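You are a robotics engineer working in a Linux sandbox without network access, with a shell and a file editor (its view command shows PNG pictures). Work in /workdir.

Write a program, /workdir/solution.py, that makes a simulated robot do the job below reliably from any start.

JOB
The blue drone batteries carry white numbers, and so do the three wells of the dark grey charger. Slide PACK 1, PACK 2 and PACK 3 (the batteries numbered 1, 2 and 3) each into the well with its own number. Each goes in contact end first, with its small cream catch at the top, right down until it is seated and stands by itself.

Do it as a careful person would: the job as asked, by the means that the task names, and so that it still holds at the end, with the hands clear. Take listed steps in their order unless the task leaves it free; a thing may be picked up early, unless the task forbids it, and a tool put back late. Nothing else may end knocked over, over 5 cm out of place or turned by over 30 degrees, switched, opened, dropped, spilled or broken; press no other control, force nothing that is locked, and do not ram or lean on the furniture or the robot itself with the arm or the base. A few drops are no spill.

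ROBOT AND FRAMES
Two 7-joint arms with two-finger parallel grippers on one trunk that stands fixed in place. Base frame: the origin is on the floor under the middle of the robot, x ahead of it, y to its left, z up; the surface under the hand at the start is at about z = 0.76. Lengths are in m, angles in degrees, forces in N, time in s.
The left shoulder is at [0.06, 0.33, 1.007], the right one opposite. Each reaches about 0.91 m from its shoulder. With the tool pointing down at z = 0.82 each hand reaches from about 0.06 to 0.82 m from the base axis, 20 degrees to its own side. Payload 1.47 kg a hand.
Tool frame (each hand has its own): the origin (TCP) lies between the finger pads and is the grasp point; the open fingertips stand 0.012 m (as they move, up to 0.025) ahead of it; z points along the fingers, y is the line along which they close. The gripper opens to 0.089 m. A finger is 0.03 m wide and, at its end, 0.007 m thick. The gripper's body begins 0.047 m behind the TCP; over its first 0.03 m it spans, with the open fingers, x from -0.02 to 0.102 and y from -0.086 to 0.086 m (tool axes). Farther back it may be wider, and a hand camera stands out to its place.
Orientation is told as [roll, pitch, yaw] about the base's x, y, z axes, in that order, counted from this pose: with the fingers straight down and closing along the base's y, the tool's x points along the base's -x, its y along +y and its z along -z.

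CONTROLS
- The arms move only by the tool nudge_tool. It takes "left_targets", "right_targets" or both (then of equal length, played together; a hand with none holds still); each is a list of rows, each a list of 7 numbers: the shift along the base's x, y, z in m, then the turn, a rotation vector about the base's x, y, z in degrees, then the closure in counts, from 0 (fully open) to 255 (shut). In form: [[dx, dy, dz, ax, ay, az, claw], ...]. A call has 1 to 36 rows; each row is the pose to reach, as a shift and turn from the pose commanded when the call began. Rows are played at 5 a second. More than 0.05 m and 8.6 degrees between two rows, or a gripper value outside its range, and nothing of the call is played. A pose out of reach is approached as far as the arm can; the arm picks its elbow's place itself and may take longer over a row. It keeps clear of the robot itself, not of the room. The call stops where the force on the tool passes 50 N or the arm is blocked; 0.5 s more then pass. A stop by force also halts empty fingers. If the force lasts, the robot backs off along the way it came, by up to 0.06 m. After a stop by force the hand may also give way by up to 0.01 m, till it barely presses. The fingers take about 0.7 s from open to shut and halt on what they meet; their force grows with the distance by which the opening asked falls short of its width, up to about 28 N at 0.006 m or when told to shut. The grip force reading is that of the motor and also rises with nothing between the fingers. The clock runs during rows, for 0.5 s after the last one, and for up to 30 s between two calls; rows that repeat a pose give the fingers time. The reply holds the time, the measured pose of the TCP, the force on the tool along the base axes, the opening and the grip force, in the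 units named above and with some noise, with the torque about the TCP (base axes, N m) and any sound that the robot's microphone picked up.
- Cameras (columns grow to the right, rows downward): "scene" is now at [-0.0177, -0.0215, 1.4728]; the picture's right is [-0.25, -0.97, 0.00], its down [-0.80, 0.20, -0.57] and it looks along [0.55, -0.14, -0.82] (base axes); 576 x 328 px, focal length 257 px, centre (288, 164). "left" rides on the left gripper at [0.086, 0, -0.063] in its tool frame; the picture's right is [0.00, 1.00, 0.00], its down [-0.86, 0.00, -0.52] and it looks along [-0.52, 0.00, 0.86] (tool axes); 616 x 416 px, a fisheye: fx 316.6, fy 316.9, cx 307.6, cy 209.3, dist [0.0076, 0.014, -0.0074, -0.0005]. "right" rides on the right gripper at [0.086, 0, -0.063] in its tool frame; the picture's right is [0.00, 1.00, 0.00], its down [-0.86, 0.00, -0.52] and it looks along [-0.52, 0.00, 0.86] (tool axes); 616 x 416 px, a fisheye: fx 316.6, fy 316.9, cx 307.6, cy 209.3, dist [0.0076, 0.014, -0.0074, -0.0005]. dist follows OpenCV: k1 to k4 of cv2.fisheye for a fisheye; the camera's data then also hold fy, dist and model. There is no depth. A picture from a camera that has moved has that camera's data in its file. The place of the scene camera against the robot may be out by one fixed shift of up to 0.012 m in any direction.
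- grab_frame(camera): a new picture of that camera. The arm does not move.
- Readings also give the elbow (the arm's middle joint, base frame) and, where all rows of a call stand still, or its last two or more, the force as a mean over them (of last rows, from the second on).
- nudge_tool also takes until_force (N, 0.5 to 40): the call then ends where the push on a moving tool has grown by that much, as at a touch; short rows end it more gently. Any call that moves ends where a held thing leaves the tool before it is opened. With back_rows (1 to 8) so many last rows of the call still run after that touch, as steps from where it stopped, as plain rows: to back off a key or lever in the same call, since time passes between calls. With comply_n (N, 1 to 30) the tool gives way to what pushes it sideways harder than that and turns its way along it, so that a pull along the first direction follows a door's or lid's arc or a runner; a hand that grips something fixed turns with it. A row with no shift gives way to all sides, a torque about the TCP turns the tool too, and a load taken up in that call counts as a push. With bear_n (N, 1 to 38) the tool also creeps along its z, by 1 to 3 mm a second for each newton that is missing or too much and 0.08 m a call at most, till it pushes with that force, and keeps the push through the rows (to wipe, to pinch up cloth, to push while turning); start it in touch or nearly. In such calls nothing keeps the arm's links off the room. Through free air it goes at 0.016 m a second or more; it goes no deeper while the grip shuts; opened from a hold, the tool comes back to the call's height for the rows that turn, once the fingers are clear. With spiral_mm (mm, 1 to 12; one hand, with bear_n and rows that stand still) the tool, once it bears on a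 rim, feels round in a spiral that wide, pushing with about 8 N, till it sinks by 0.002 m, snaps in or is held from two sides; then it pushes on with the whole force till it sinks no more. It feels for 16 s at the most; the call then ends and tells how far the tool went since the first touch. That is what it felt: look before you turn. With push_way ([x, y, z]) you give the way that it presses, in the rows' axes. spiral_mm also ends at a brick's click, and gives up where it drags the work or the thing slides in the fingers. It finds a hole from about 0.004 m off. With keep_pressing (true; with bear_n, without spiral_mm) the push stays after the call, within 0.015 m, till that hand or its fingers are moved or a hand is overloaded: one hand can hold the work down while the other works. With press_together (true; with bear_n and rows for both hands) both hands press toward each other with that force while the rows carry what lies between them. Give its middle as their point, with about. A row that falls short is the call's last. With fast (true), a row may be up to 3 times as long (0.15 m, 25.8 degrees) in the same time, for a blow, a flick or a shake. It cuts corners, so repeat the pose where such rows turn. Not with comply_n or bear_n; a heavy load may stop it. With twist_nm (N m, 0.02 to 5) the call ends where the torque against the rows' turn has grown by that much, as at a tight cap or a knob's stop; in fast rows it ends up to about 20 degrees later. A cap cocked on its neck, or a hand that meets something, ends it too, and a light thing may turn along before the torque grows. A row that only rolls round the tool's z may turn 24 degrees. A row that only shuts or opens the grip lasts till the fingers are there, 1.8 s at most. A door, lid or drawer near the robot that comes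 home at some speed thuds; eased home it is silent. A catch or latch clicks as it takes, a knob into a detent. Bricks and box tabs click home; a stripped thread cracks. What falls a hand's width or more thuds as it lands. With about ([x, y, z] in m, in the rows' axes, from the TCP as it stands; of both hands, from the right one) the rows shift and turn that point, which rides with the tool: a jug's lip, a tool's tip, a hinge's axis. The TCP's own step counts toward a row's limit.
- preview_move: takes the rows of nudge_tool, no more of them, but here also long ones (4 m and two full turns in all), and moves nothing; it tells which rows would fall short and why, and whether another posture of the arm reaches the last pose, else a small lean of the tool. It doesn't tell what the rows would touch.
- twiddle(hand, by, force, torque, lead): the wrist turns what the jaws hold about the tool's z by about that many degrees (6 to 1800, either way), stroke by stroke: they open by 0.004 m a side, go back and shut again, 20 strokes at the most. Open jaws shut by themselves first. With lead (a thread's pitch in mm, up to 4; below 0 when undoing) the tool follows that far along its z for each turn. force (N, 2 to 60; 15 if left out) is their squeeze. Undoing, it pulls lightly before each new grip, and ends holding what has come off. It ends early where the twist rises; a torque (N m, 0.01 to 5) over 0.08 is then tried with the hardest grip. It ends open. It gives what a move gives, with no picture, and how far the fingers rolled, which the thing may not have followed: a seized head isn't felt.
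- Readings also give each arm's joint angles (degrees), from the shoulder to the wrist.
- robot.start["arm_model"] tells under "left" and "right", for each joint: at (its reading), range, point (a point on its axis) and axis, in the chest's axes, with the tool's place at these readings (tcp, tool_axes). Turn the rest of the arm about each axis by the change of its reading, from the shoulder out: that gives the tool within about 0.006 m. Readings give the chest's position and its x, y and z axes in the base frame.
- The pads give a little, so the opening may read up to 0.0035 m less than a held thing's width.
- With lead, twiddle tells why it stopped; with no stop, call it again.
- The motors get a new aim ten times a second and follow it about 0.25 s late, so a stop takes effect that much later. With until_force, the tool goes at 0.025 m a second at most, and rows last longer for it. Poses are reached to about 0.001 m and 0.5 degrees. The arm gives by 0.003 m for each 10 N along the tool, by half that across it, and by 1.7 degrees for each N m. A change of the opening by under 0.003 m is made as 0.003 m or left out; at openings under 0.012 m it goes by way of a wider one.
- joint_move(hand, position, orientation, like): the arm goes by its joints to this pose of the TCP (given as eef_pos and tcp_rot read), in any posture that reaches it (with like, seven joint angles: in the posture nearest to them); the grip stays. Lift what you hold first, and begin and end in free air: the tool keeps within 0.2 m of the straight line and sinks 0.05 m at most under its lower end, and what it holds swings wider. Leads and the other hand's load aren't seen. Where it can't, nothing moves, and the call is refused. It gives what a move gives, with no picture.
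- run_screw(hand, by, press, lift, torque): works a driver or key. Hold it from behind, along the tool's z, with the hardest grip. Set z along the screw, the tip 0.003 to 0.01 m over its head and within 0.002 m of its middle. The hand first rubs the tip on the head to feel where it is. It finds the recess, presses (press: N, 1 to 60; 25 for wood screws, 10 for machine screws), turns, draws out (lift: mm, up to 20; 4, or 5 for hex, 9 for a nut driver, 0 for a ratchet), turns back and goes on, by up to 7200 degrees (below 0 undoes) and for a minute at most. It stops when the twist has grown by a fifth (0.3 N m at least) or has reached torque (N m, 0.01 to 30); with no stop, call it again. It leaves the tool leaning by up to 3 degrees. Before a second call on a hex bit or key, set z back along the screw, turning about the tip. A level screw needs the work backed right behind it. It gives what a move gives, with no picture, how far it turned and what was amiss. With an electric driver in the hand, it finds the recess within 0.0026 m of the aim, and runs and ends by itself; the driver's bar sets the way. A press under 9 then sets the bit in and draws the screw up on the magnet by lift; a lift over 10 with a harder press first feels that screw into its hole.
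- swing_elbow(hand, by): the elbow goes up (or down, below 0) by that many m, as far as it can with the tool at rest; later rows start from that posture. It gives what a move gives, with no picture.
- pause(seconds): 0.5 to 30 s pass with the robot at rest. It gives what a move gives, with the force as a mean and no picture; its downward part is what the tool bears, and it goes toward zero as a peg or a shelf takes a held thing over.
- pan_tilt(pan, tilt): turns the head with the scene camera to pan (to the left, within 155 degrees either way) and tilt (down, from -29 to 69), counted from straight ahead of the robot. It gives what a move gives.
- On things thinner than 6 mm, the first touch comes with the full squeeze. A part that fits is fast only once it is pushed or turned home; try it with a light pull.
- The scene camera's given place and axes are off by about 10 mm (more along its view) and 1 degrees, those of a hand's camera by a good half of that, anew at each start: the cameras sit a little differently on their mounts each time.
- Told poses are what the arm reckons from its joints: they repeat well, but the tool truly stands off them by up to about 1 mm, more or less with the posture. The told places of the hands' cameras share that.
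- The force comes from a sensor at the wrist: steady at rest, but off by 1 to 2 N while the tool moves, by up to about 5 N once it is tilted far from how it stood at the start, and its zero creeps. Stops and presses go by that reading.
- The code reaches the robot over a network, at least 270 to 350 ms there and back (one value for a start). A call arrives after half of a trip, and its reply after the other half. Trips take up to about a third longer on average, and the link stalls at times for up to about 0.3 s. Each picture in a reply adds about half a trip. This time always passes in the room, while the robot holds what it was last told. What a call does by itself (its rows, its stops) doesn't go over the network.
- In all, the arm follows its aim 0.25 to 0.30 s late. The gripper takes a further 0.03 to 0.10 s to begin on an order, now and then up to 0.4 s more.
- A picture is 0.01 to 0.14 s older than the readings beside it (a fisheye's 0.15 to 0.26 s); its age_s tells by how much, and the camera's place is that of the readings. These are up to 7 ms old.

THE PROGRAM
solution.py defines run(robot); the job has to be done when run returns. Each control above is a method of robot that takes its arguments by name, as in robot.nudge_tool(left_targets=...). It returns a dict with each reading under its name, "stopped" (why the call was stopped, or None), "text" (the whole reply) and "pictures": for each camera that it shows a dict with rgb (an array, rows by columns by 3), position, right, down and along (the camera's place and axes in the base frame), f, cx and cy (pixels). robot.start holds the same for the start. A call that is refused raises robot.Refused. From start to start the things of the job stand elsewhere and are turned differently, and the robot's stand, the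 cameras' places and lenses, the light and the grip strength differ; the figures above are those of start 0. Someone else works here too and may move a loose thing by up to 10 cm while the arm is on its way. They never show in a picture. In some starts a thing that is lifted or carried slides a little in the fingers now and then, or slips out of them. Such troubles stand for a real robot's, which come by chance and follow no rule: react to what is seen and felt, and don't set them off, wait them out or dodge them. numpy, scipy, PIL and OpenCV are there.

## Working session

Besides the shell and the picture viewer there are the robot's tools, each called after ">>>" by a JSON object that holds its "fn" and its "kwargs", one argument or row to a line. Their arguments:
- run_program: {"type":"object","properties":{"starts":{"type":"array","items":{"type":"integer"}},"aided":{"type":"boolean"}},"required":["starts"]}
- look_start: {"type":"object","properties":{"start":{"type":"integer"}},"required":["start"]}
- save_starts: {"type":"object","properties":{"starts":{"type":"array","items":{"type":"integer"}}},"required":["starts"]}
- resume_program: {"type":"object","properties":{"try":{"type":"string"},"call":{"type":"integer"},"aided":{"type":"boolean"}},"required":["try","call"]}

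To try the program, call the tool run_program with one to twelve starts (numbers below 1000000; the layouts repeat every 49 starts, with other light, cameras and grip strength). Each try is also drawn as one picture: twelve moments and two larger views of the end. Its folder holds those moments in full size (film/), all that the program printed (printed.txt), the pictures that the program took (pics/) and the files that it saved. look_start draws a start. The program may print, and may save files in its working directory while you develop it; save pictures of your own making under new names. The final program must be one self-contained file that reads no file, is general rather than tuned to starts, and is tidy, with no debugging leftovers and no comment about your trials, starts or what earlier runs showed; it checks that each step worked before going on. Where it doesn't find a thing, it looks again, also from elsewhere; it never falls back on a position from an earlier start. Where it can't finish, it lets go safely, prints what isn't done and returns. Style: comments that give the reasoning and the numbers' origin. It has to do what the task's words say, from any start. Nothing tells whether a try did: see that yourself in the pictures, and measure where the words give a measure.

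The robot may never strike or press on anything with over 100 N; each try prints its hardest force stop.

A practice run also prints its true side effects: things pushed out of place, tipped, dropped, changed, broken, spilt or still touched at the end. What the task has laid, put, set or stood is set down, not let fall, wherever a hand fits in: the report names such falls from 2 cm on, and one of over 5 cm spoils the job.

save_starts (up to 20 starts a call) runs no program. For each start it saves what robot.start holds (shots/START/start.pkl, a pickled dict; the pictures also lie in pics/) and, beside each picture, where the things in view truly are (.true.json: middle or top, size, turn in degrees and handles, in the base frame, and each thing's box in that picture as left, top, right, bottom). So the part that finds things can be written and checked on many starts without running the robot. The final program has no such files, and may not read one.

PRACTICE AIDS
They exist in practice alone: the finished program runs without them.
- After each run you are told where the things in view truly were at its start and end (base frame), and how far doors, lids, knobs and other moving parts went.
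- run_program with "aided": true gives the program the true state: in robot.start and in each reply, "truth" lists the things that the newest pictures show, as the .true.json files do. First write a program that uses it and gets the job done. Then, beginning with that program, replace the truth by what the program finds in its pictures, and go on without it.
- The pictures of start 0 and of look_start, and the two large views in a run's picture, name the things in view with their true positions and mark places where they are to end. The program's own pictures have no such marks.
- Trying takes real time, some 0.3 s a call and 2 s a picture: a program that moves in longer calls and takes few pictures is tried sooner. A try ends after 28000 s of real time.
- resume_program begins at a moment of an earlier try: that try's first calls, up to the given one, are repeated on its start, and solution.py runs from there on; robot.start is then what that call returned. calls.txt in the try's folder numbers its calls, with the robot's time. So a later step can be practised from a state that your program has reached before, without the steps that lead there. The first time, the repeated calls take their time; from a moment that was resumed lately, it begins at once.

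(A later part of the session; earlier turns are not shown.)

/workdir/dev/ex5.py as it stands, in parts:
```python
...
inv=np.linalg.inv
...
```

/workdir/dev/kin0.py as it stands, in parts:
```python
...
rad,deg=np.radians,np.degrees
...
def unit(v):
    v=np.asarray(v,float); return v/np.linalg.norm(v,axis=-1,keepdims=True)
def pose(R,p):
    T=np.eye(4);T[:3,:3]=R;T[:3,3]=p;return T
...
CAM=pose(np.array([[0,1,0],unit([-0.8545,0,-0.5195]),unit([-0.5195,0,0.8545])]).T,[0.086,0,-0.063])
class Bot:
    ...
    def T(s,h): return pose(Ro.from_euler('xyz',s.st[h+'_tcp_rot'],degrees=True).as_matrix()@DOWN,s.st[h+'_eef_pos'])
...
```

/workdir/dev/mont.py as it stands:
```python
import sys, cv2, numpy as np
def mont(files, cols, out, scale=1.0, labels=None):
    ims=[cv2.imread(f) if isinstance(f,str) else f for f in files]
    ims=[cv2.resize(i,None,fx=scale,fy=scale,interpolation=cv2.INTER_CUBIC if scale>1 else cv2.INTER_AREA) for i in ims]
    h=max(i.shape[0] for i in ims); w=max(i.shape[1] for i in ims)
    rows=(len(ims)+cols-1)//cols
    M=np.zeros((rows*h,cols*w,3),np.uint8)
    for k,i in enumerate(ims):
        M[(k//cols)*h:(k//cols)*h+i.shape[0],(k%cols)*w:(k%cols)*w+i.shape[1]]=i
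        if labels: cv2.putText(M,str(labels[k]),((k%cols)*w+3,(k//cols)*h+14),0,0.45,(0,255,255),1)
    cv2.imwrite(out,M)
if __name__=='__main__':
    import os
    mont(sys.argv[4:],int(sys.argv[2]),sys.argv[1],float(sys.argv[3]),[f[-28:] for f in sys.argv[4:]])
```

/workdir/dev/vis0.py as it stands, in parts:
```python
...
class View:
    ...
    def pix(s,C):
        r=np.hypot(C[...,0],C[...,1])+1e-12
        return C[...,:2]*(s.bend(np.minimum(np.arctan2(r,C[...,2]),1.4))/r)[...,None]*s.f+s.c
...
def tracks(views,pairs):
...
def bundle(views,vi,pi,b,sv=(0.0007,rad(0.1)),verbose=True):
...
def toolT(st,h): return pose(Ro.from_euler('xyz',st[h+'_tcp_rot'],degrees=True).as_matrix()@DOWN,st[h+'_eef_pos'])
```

View /workdir/v/a.png

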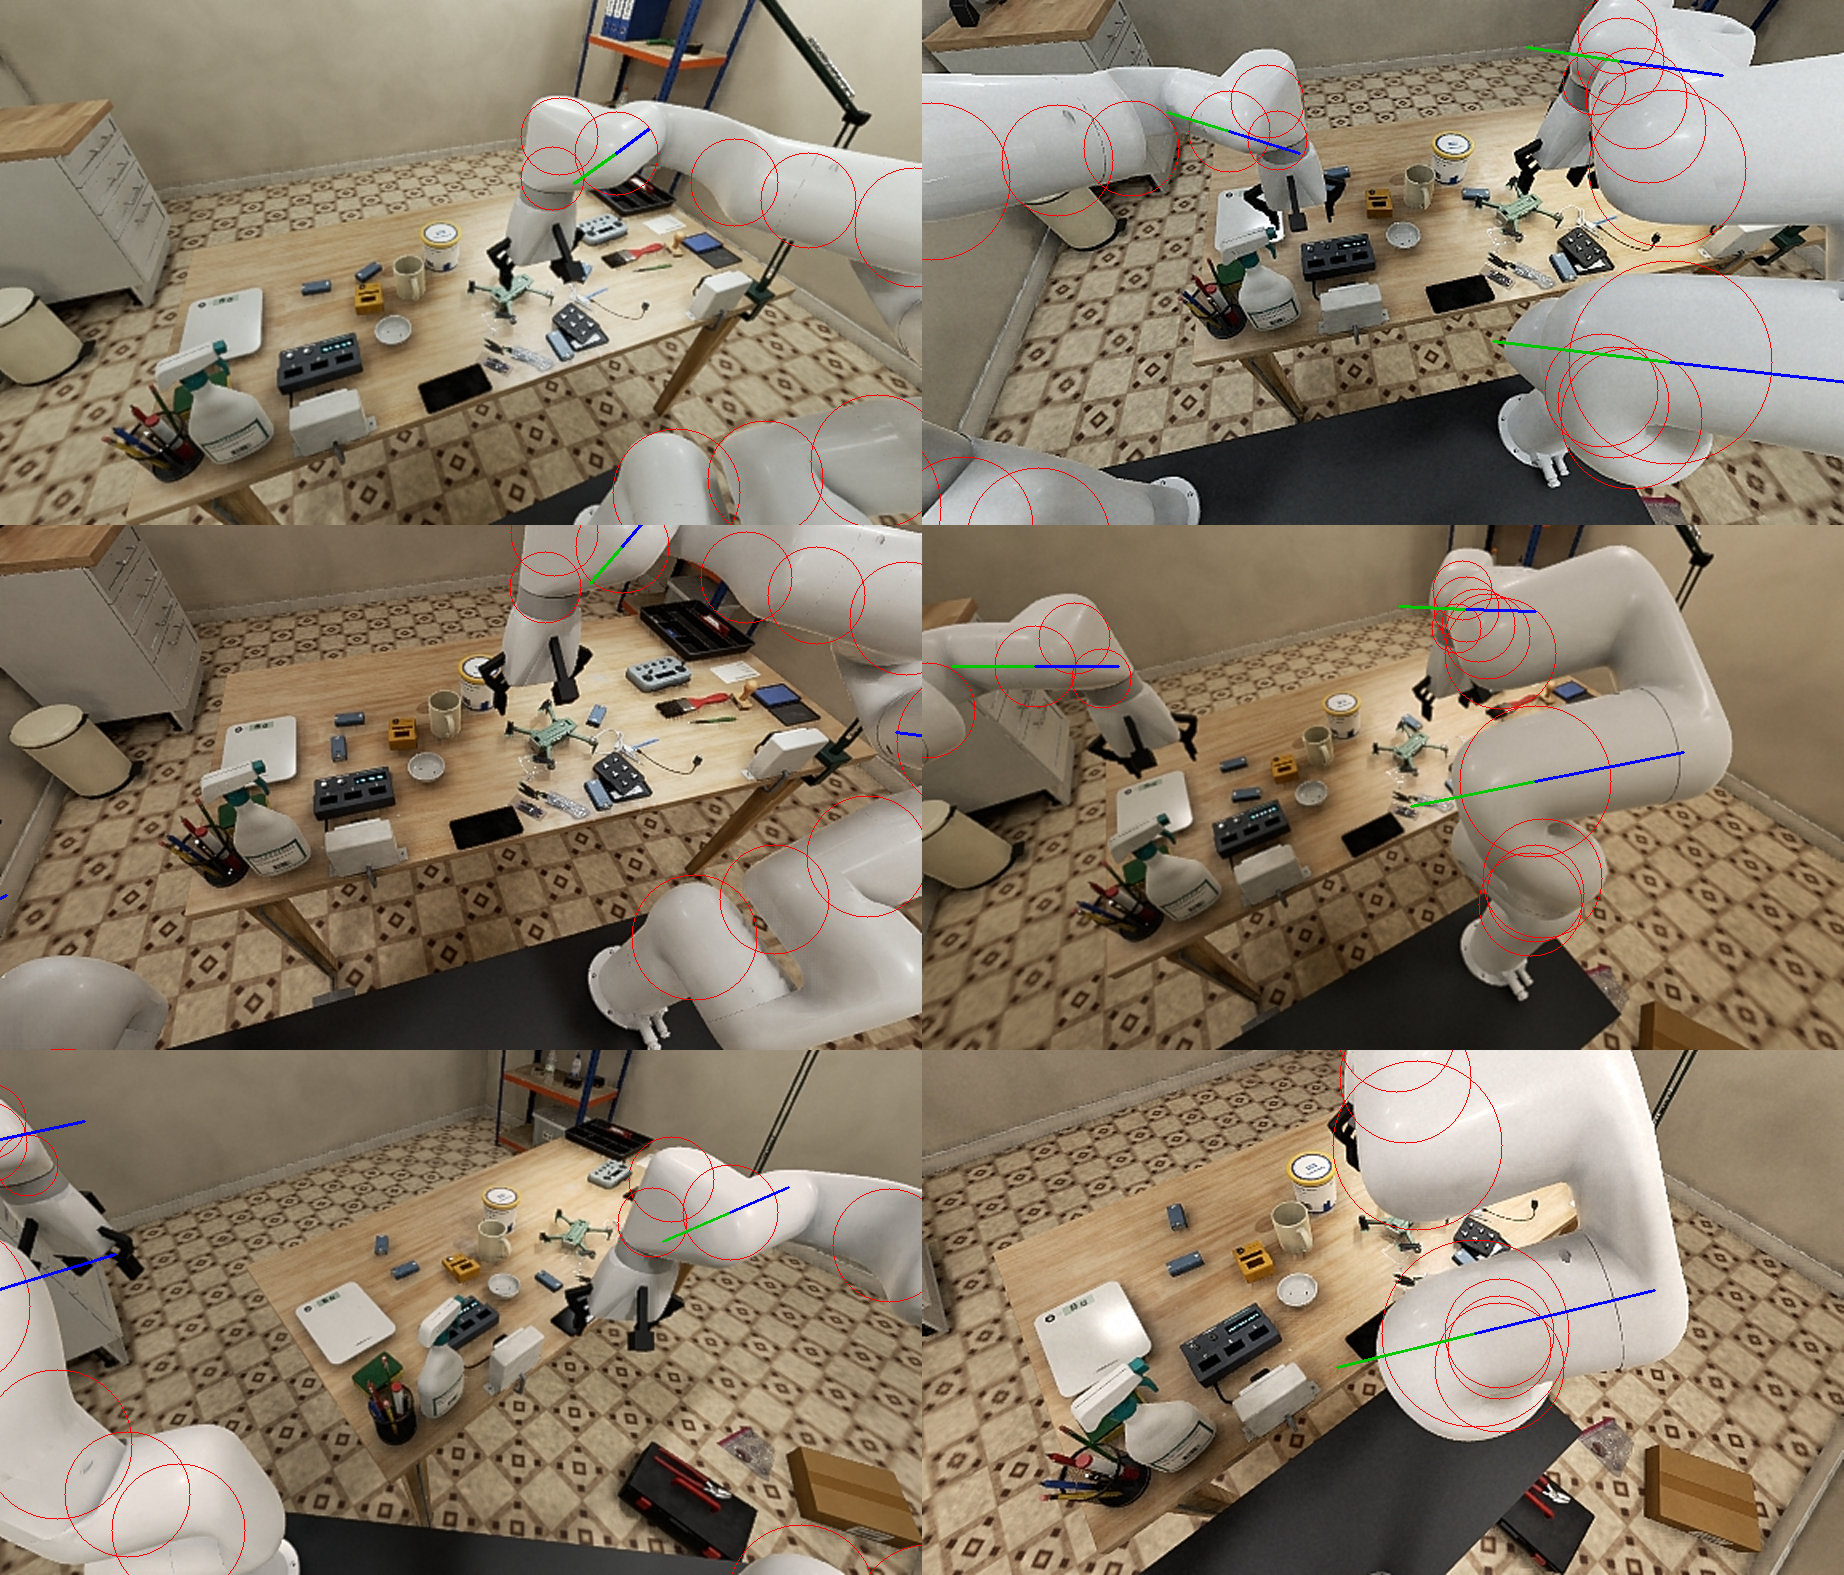

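```bash
cd /workdir; cat >> dev/vis0.py <<'E'
def stereo(a,b,near,F=300,bs=5):
    e=b.T[:3,3]-a.T[:3,3];B=np.linalg.norm(e);e=e/B
    fw=unit(np.array([0,0,-1.])+e*e[2]);R=np.c_[e,np.cross(fw,e),fw]
    n=int(1.25*F);g=np.arange(-n,n)/F;X,Y=np.meshgrid(g,g);D=np.dstack([X,Y,X*0+1])@R.T
    ims=[];oks=[]
    for v in(a,b):
        uv=v.pix(D@v.T[:3,:3]).astype(np.float32)
        ims.append(cv2.remap(v.rgb,uv,None,cv2.INTER_CUBIC));oks.append(cv2.remap(v.ok.astype(np.uint8),uv,None,cv2.INTER_NEAREST))
    nd=int(np.ceil(F*B/near/16))*16
    def prep(im):
        g=np.log(im.astype(np.float32)+10);g=cv2.GaussianBlur(g,(0,0),0.7)
        return g
    A,Bm=[np.pad(np.clip((prep(i)-2.3)*76,0,255).astype(np.uint8),((0,0),(nd,0),(0,0))) for i in ims]
    sg=cv2.StereoSGBM_create(0,nd,bs,P1=6*bs*bs,P2=60*bs*bs,disp12MaxDiff=1,preFilterCap=15,uniquenessRatio=8,speckleWindowSize=60,speckleRange=1,mode=cv2.STEREO_SGBM_MODE_HH)
    d=sg.compute(A,Bm)[:,nd:].astype(np.float32)/16
    xs=(np.arange(2*n)[None]-d).astype(np.float32);ys=(np.arange(2*n)[:,None]+0*d).astype(np.float32)
    ok=(d>2)&(oks[0]>0)&(cv2.remap(oks[1],xs,ys,cv2.INTER_NEAREST)>0)
    Z=np.where(ok,F*B/np.maximum(d,1),np.nan)
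    return ims[0],a.T[:3,3]+D*Z[...,None]
def hcol(z,lo,hi):
    c=cv2.applyColorMap(np.clip(np.nan_to_num((z-lo)/(hi-lo))*255,0,255).astype(np.uint8),cv2.COLORMAP_TURBO);c[np.isnan(z)]=0;return c
E
python3 - <<'E'
import sys; sys.path.insert(0,'/workdir/dev')
from vis0 import *
from mont import *
np.set_printoptions(precision=2,suppress=True,linewidth=150)
L=pickle.load(open('/workdir/runs/010_start16/log.pkl','rb'))[:22]
V=[View(l['pic'],l['cam']) for l in L]
pairs={i:[j for j in range(len(V)) if j!=i and np.linalg.norm(V[i].T[:3,3]-V[j].T[:3,3])<0.38] for i in [0,2,4,6,8,10,12,14,16,19]}
P=bundle(V,*tracks(V,pairs),sv=(0.001,rad(0.2)))
pickle.dump(V,open('/tmp/V16.pkl','wb'))
for v in V[::2]: print(v.hand,v.d[:3]*1000,deg(v.d[3:]))
out=[];t=time.time()
for i in (0,2,10):
    im,P=stereo(V[i],V[i+1],0.17);out+=[im[...,::-1],hcol(P[...,2],0.72,1.05)]
print(time.time()-t)
mont(out[::2]+out[1::2],3,'v/a.png',0.8)
out=[]
for i,j in ((16,17),(16,18),(19,20)):
    im,P=stereo(V[i],V[j],0.09);out+=[im[150:600,150:600,::-1],hcol(P[150:600,150:600,2],0.75,0.80)]
mont(out[::2]+out[1::2],3,'v/b.png',1.3)
E
```

```text
obs 4463 median px 0.09924293702554113 inl 0.9648218686981851
left [1.06 2.06 8.59] [0.07 0.21 0.43]
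left [ 0.89  2.41 10.71] [0.23 0.25 0.46]
left [1.03 2.34 9.92] [0.11 0.14 0.41]
left [1.36 1.76 9.39] [0.05 0.29 0.42]
right [-1.79  1.59 -0.3 ] [-0.23  0.16 -0.  ]
right [-1.36  1.38 -1.62] [-0.53  0.19  0.08]
right [-1.76  1.62 -1.38] [-0.31  0.32  0.03]
right [-1.64  1.67 -0.88] [-0.32  0.27  0.02]
right [-1.9   1.91 -0.77] [-0.26  0.22  0.04]
right [-1.69  1.59 -0.58] [-0.26  0.22 -0.  ]
right [-1.49  1.44 -0.71] [-0.28  0.18  0.16]
1.5203733444213867
```

View /workdir/v/a.png

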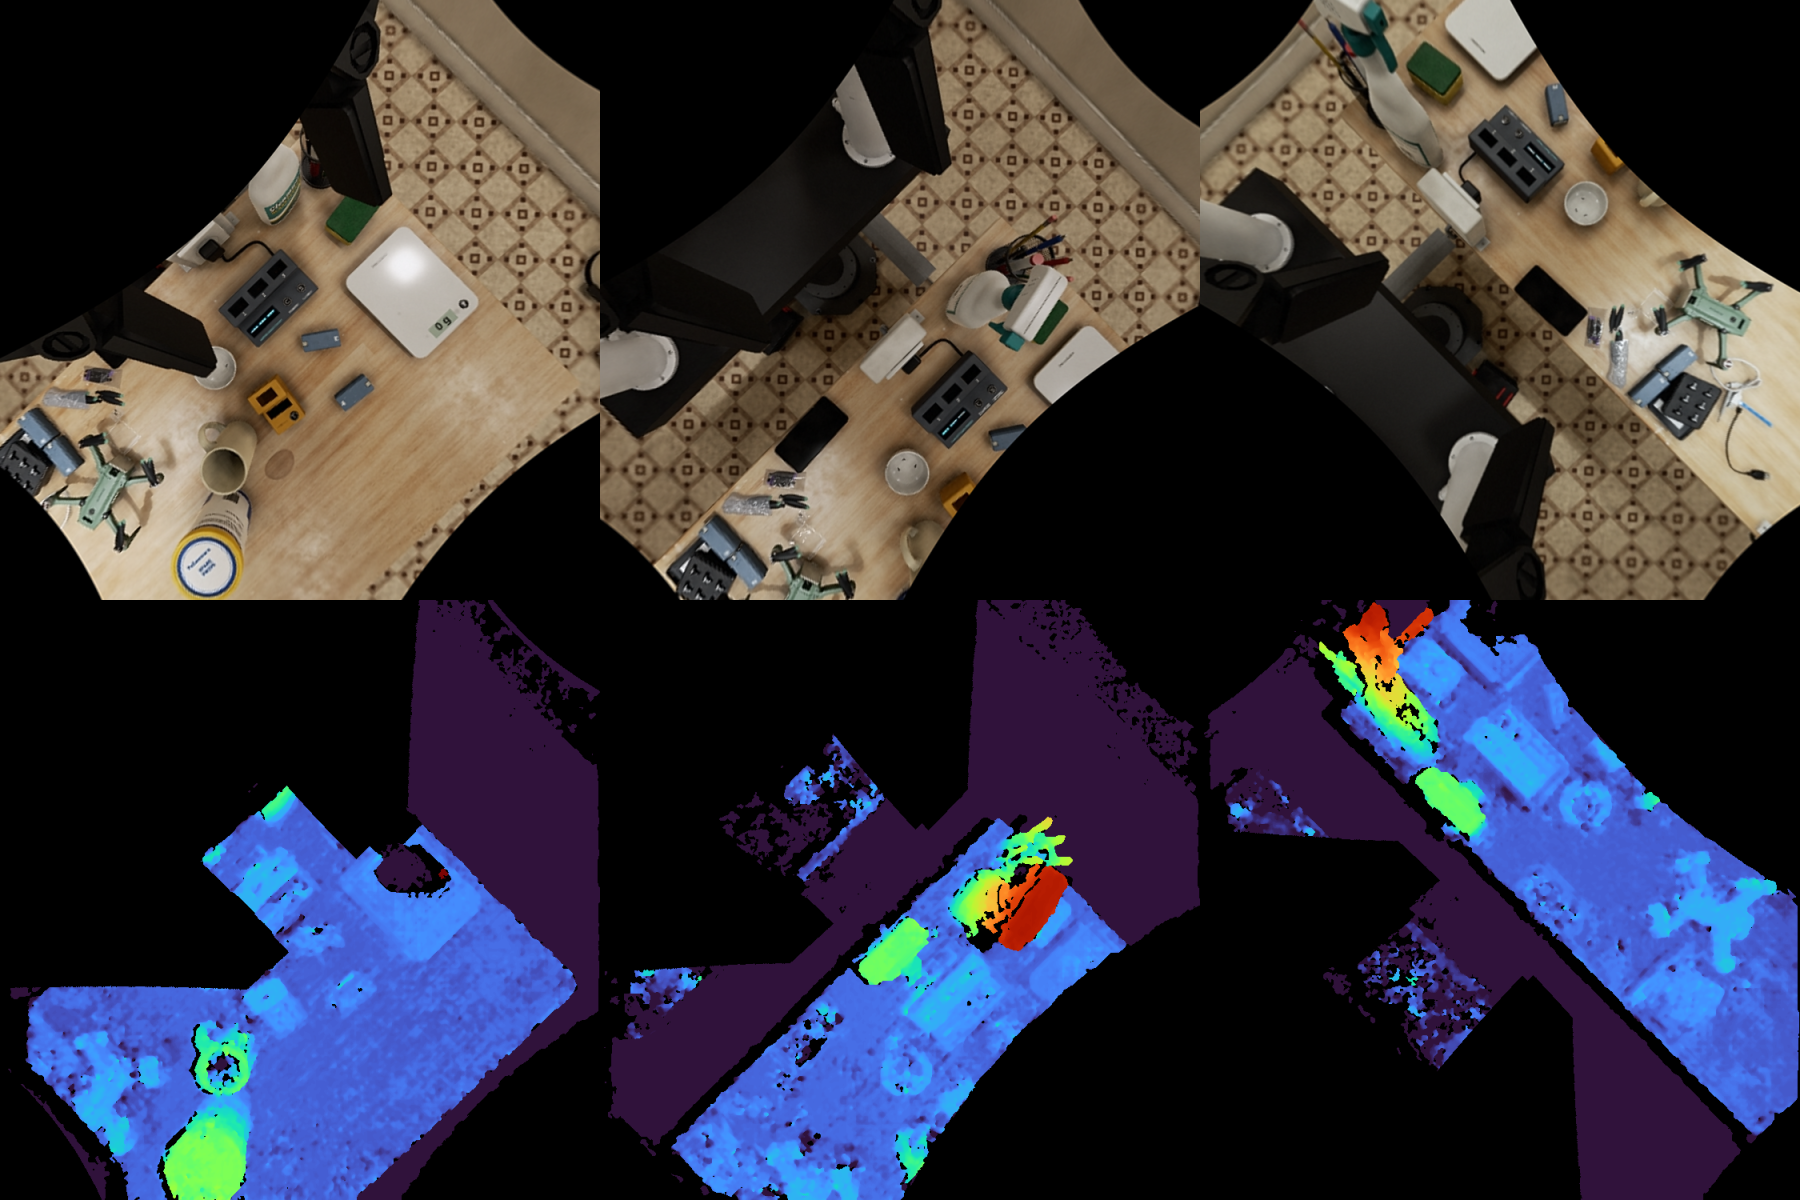

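View /workdir/v/b.png

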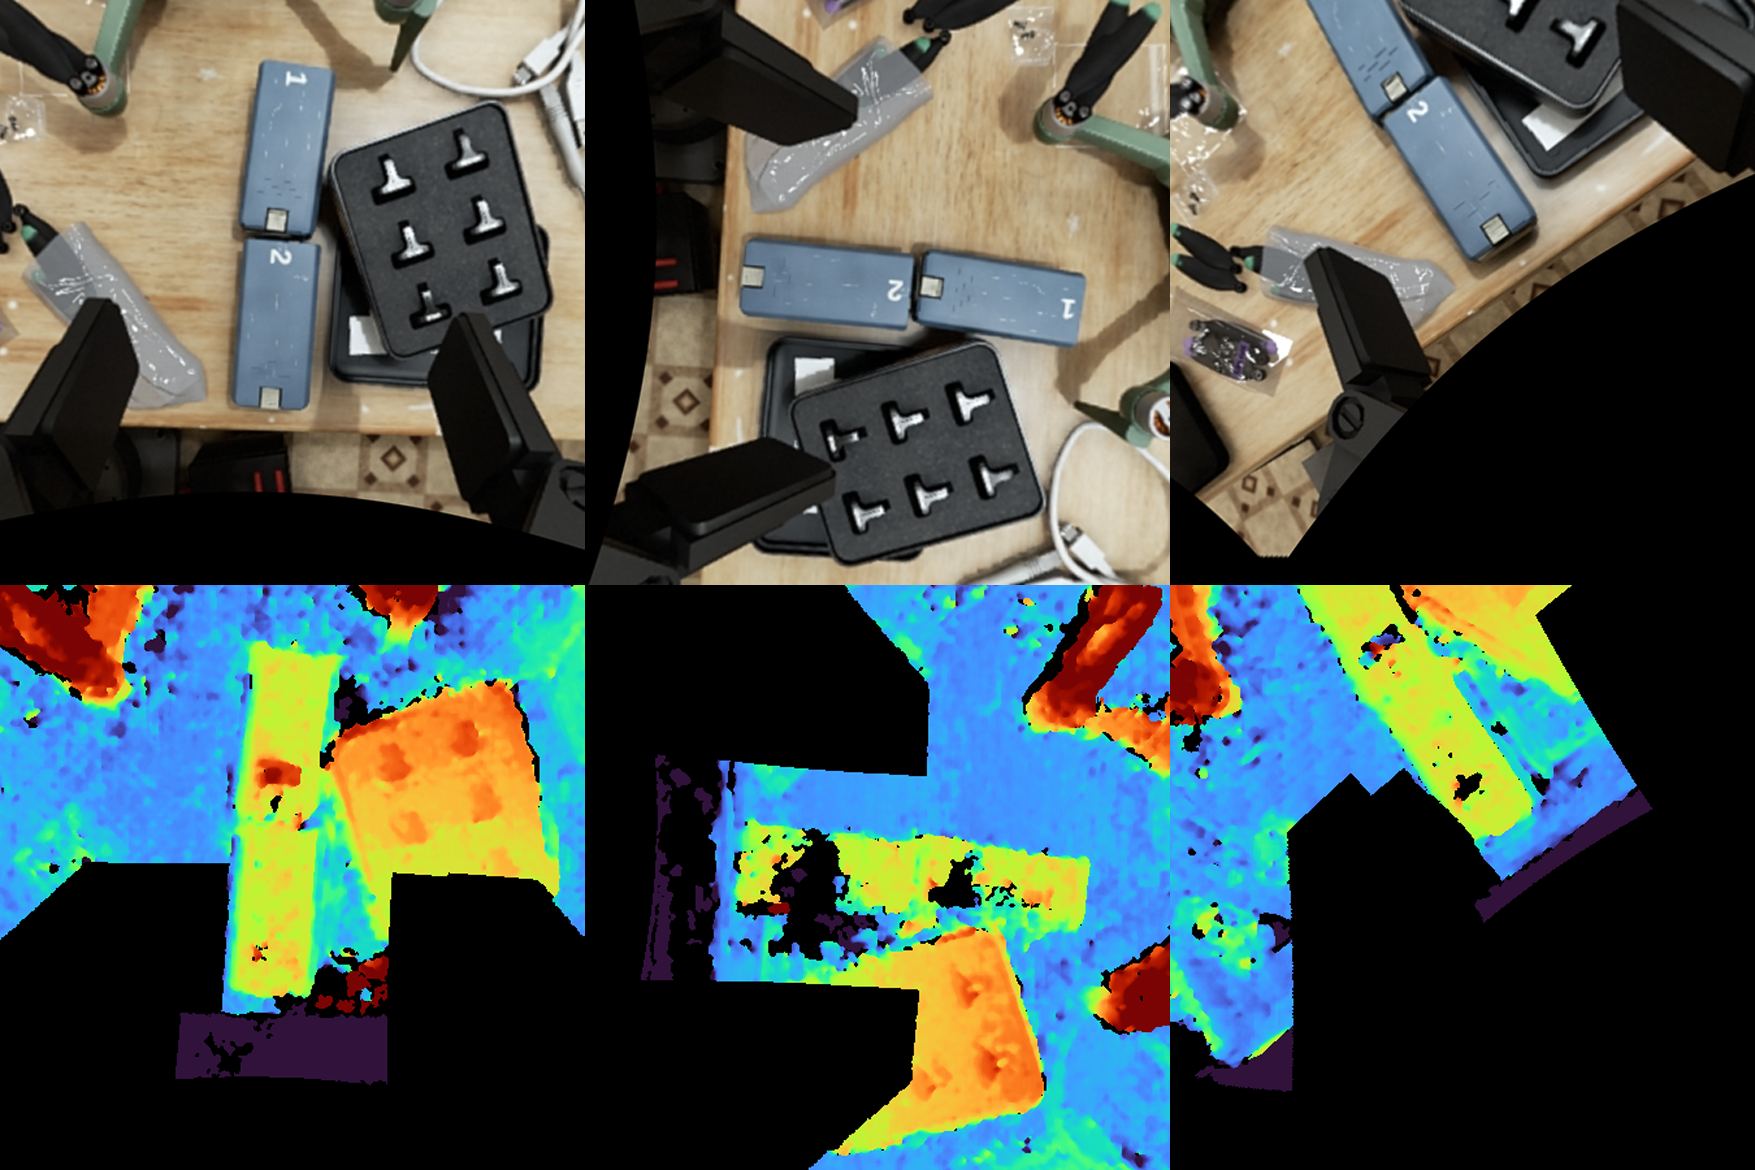

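```bash
cd /workdir; python3 - <<'E'
import sys; sys.path.insert(0,'/workdir/dev')
from vis0 import *
np.set_printoptions(precision=2,suppress=True,linewidth=150)
def rel(p,st,h):
    X=np.linalg.inv(toolT(st,h))@pose(np.c_[p['right'],p['down'],p['along']],p['position']);return np.r_[X[:3,3]*1000,Ro.from_matrix(X[:3,:3]@CAM[:3,:3].T).as_rotvec(degrees=True)]
for l in pickle.load(open('/workdir/runs/008_start0/log.pkl','rb')):
    if l['cam']=='right': print(l['tag'],rel(l['pic'],l['st'],'right'))
for l in pickle.load(open('/workdir/runs/010_start16/log.pkl','rb'))[:8]: print(l['tag'],rel(l['pic'],l['st'],'left'))
X=[]
for s in range(49):
    d=pickle.load(open(f'shots/{s}/start.pkl','rb'));X.append([rel(d['pictures'][h],d,h) for h in('left','right')])
X=np.array(X);print(X.mean(0),X.std(0))
E
```

```text
ho [ 86.55  -0.72 -64.08   0.05   0.22  -0.17]
ho [ 86.38  -0.84 -63.15   0.03   0.22  -0.1 ]
ho [ 86.52  -0.84 -63.67   0.04   0.21  -0.1 ]
held2 [ 86.63  -1.05 -63.52   0.06   0.19  -0.07]
ins [ 86.91   0.95 -63.84  -0.     0.23   0.07]
ins [ 87.03   0.54 -62.35  -0.08   0.11  -0.04]
ins [ 86.18   0.37 -64.     0.01   0.36  -0.08]
ins [ 86.89   0.47 -63.45  -0.01   0.26  -0.06]
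ins [ 86.79   0.57 -63.45   0.03   0.28  -0.06]
survey [ 87.21  -0.14 -64.4   -0.09   0.15  -0.06]
survey [ 87.09   0.28 -64.96  -0.13   0.2    0.01]
survey [ 87.1   -0.08 -64.24  -0.01   0.09   0.01]
survey [ 86.53   0.5  -64.88  -0.04   0.28   0.03]
survey [ 86.88   0.44 -64.56  -0.12   0.19   0.05]
survey [ 86.86   0.53 -64.38  -0.12   0.16   0.04]
survey [ 86.6    0.54 -64.59  -0.06   0.4    0.02]
survey [ 87.24   1.09 -64.46  -0.03   0.2    0.03]
[[ 86.22  -0.06 -64.54   0.     0.17   0.  ]
 [ 86.06   0.   -63.14  -0.     0.17   0.01]] [[0.43 0.28 0.39 0.06 0.05 0.06]
 [0.64 0.61 0.12 0.06 0.05 0.06]]
```

```bash
cd /workdir && ls -la . dev parts runs && cat dev/kin0.py
```

```text
.:
total 44
drwxr-xr-x  9 agent agent 4096 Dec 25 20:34 .
drwxr-xr-x 22 root  root  4096 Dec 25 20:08 ..
drwxr-xr-x  2 agent agent 4096 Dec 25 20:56 dev
drwxr-xr-x  2 agent agent 4096 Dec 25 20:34 parts
drwxr-xr-x  2 agent agent 4096 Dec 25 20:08 pics
drwxr-xr-x  9 agent agent 4096 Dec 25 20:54 runs
drwxr-xr-x 51 agent agent 4096 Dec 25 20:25 shots
-rw-r--r--  1 agent agent 6499 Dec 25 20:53 solution.py
drwxr-xr-x  3 agent agent 4096 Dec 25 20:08 start0
drwxr-xr-x  2 agent agent 4096 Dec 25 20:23 v

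dev:
total 56
drwxr-xr-x 2 agent agent 4096 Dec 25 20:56 .
drwxr-xr-x 9 agent agent 4096 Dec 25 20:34 ..
-rw-r--r-- 1 agent agent 1606 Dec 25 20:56 armov.py
-rw-r--r-- 1 agent agent 1209 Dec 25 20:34 ex2.py
-rw-r--r-- 1 agent agent 2679 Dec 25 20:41 ex3.py
-rw-r--r-- 1 agent agent 1646 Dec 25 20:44 ex4.py
-rw-r--r-- 1 agent agent 1392 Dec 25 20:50 ex5.py
-rw-r--r-- 1 agent agent 1400 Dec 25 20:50 ex6.py
-rw-r--r-- 1 agent agent 1139 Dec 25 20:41 fake0.py
-rw-r--r-- 1 agent agent 5099 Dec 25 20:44 kin0.py
-rw-r--r-- 1 agent agent  789 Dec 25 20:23 mont.py
-rw-r--r-- 1 agent agent 6334 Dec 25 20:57 vis0.py

parts:
total 8
drwxr-xr-x 2 agent agent 4096 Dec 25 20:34 .
drwxr-xr-x 9 agent agent 4096 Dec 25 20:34 ..

runs:
total 36
drwxr-xr-x 9 agent agent 4096 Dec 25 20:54 .
drwxr-xr-x 9 agent agent 4096 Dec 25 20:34 ..
drwxr-xr-x 3 agent agent 4096 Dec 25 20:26 004_start1
drwxr-xr-x 4 agent agent 4096 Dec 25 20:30 005_start0
drwxr-xr-x 4 agent agent 4096 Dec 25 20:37 006_start0
drwxr-xr-x 4 agent agent 4096 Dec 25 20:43 007_start0
drwxr-xr-x 4 agent agent 4096 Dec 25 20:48 008_start0
drwxr-xr-x 4 agent agent 4096 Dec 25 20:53 009_start0
drwxr-xr-x 4 agent agent 4096 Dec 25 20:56 010_start16
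import numpy as np, time, pickle, warnings
warnings.simplefilter('ignore')
from scipy.spatial.transform import Rotation as Ro
rad,deg=np.radians,np.degrees
DOWN=np.diag([-1.,1,-1])
def unit(v):
    v=np.asarray(v,float); return v/np.linalg.norm(v,axis=-1,keepdims=True)
def pose(R,p):
    T=np.eye(4);T[:3,:3]=R;T[:3,3]=p;return T
def rot(axis,a):
    a=np.asarray(a,float);c,s=np.cos(a),np.sin(a)
    R=np.zeros(a.shape+(3,3));i,j=(axis+1)%3,(axis+2)%3
    R[...,axis,axis]=1;R[...,i,i]=c;R[...,j,j]=c;R[...,i,j]=-s;R[...,j,i]=s
    return R
UP=np.array([0.0525,0,0.293]);FORE=np.array([-0.0775,0,0.3425]);HAND=np.array([-0.076,0,0.2468]);TOOL0=np.diag([-1.,-1,1])
LO=rad([-175,-116,-175,-3,-175,-95,-175]);HI=rad([175,118,175,181,175,178,175])
class Kin:
    def __init__(s,hand):
        s.side=1 if hand=='left' else -1
        s.S=np.array([0.06,0.33*s.side,1.007]); s.sg=np.array([-s.side,1]*4)[:7]
    def fk(s,q):
        a=np.asarray(q)*s.sg
        R3=rot(2,a[...,0])@rot(1,a[...,1])@rot(2,a[...,2]);R4=R3@rot(1,a[...,3]);R6=R4@rot(2,a[...,4])@rot(1,a[...,5])
        E=s.S+R3@UP;W=E+R4@FORE;p=W+R6@HAND
        T=np.zeros(a.shape[:-1]+(4,4));T[...,:3,:3]=R6@rot(2,a[...,6])@TOOL0;T[...,:3,3]=p;T[...,3,3]=1
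        return T,E,W
    def ik(s,T,q7=rad(np.arange(-171,172,3.))):
        R6=T[:3,:3]@TOOL0@rot(2,-q7*s.sg[6]); d=T[:3,3]-R6@HAND-s.S
        U,F=np.linalg.norm(UP),np.linalg.norm(FORE)
        with np.errstate(invalid='ignore'):
            a4=np.arccos(((d*d).sum(1)-U*U-F*F)/(2*U*F))+np.arctan2(UP[0],UP[2])-np.arctan2(FORE[0],FORE[2])
            d4=rot(1,-a4)@UP+FORE; d6=np.einsum('nji,nj->ni',R6,d)
            a5=np.arcsin(-d6[:,1]/d4[:,0])
        out=[]
        for b5 in (a5,np.pi-a5):
            a6=np.arctan2(d4[:,0]*np.cos(b5),d4[:,2])-np.arctan2(d6[:,0],d6[:,2])
            R3=R6@rot(1,-a6)@rot(2,-b5)@rot(1,-a4)
            for k in (1,-1):
                a=np.stack([np.arctan2(k*R3[:,1,2],k*R3[:,0,2]),k*np.arccos(np.clip(R3[:,2,2],-1,1)),np.arctan2(k*R3[:,2,1],-k*R3[:,2,0]),a4,b5,a6,q7*s.sg[6]],1)
                out.append((a*s.sg+np.pi)%(2*np.pi)-np.pi)
        q=np.concatenate(out); return q[((q>LO+0.05)&(q<HI-0.05)).all(1)]
def rpy(R): return Ro.from_matrix(R@DOWN).as_euler('xyz',degrees=True)
def aim(z,x,p):
    z=unit(z);y=unit(np.cross(z,x));return pose(np.c_[np.cross(y,z),y,z],p)
CAM=pose(np.array([[0,1,0],unit([-0.8545,0,-0.5195]),unit([-0.5195,0,0.8545])]).T,[0.086,0,-0.063])
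class Bot:
    def __init__(s,robot):
        s.r=robot;s.st=robot.start;s.k={h:Kin(h) for h in('left','right')};s.claw={'left':0,'right':0};s.log=[]
    def q(s,h): return rad(s.st[h+'_joint angles'])
    def T(s,h): return pose(Ro.from_euler('xyz',s.st[h+'_tcp_rot'],degrees=True).as_matrix()@DOWN,s.st[h+'_eef_pos'])
    def best(s,h,T,q0=None):
        Q=s.k[h].ik(T); q0=s.q(h) if q0 is None else q0
        _,E,W=s.k[h].fk(Q)
        c=np.abs(Q-q0).max(1)+0.2*np.abs(Q-q0).sum(1)+20*np.maximum(0,1.17-E[:,2])+20*np.maximum(0,0.25-E[:,1]*s.k[h].side)+3*np.maximum(0,abs(Q[:,4])-1.7)
        s.cost=c.min() if len(Q) else 99
        return Q[c.argmin()] if len(Q) else None
    def pick(s,h,Ts,q0=None):
        cs=[]
        for T in Ts: s.best(h,T,q0);cs.append(s.cost)
        return Ts[int(np.argmin(cs))]
    def go(s,h,T,q=None,depth=0):
        q=s.best(h,T) if q is None else q;t0=s.st['time'];q0=s.q(h)
        try: s.st=s.r.joint_move(hand=h,position=T[:3,3].tolist(),orientation=rpy(T[:3,:3]).tolist(),like=deg(q).tolist())
        except s.r.Refused as e:
            print('REFUSED',depth,deg(q0).round(),deg(q).round(),T[:3,3].round(3),T[:3,2].round(2),e)
            if depth>=3:
                s.line(h,T);print('   ->',deg(s.q(h)).round());return
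            m=(q0+q)/2;s.go(h,s.k[h].fk(m)[0],m,depth+1);s.go(h,T,q,depth+1);return
        print('go',h,deg(q).round(),'err',deg(s.q(h)-q).round(1),'max',deg(abs(q-q0).max()).round(),'dt',round(s.st['time']-t0,1),s.st['stopped'],(s.T(h)[:3,3]-T[:3,3]).round(4))
    def line(s,h,T=None,claw=None,step=0.03,hold=0,**kw):
        T0=s.T(h);T=T0 if T is None else T
        if claw is not None: s.claw[h]=claw
        d=T[:3,3]-T0[:3,3];w=Ro.from_matrix(T[:3,:3]@T0[:3,:3].T).as_rotvec(degrees=True)
        n=int(max(1,np.ceil(np.linalg.norm(d)/step),np.ceil(np.linalg.norm(w)/7)))
        rows=[list(d*k/n)+list(w*k/n)+[s.claw[h]] for k in range(1,n+1)];rows+=rows[-1:]*hold
        t0=s.st['time'];s.st=s.r.nudge_tool(**{h+'_targets':[[float(x) for x in r] for r in rows]},**kw)
        print('line',h,'dt',round(s.st['time']-t0,1),s.st['stopped'],'pos',s.st[h+'_eef_pos'],'err',(s.T(h)[:3,3]-T[:3,3]).round(4),'F',s.st[h+'_wrist_force'],'w',s.st[h+'_width'],s.st[h+'_finger_force'],[l for l in s.st['text'].split('\n') if not l.startswith(('left_','right_','chest','head','time')) and 'allow a turn' not in l])
    def grab(s,c,tag=''):
        r=s.r.grab_frame(camera=c);p=r['pictures'][c]
        s.log.append(dict(cam=c,pic=p,tag=tag,st={k:v for k,v in s.st.items() if k not in('pictures','text')},truth=r.get('truth')));return p
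    def save(s): pickle.dump(s.log,open('log.pkl','wb'))
```

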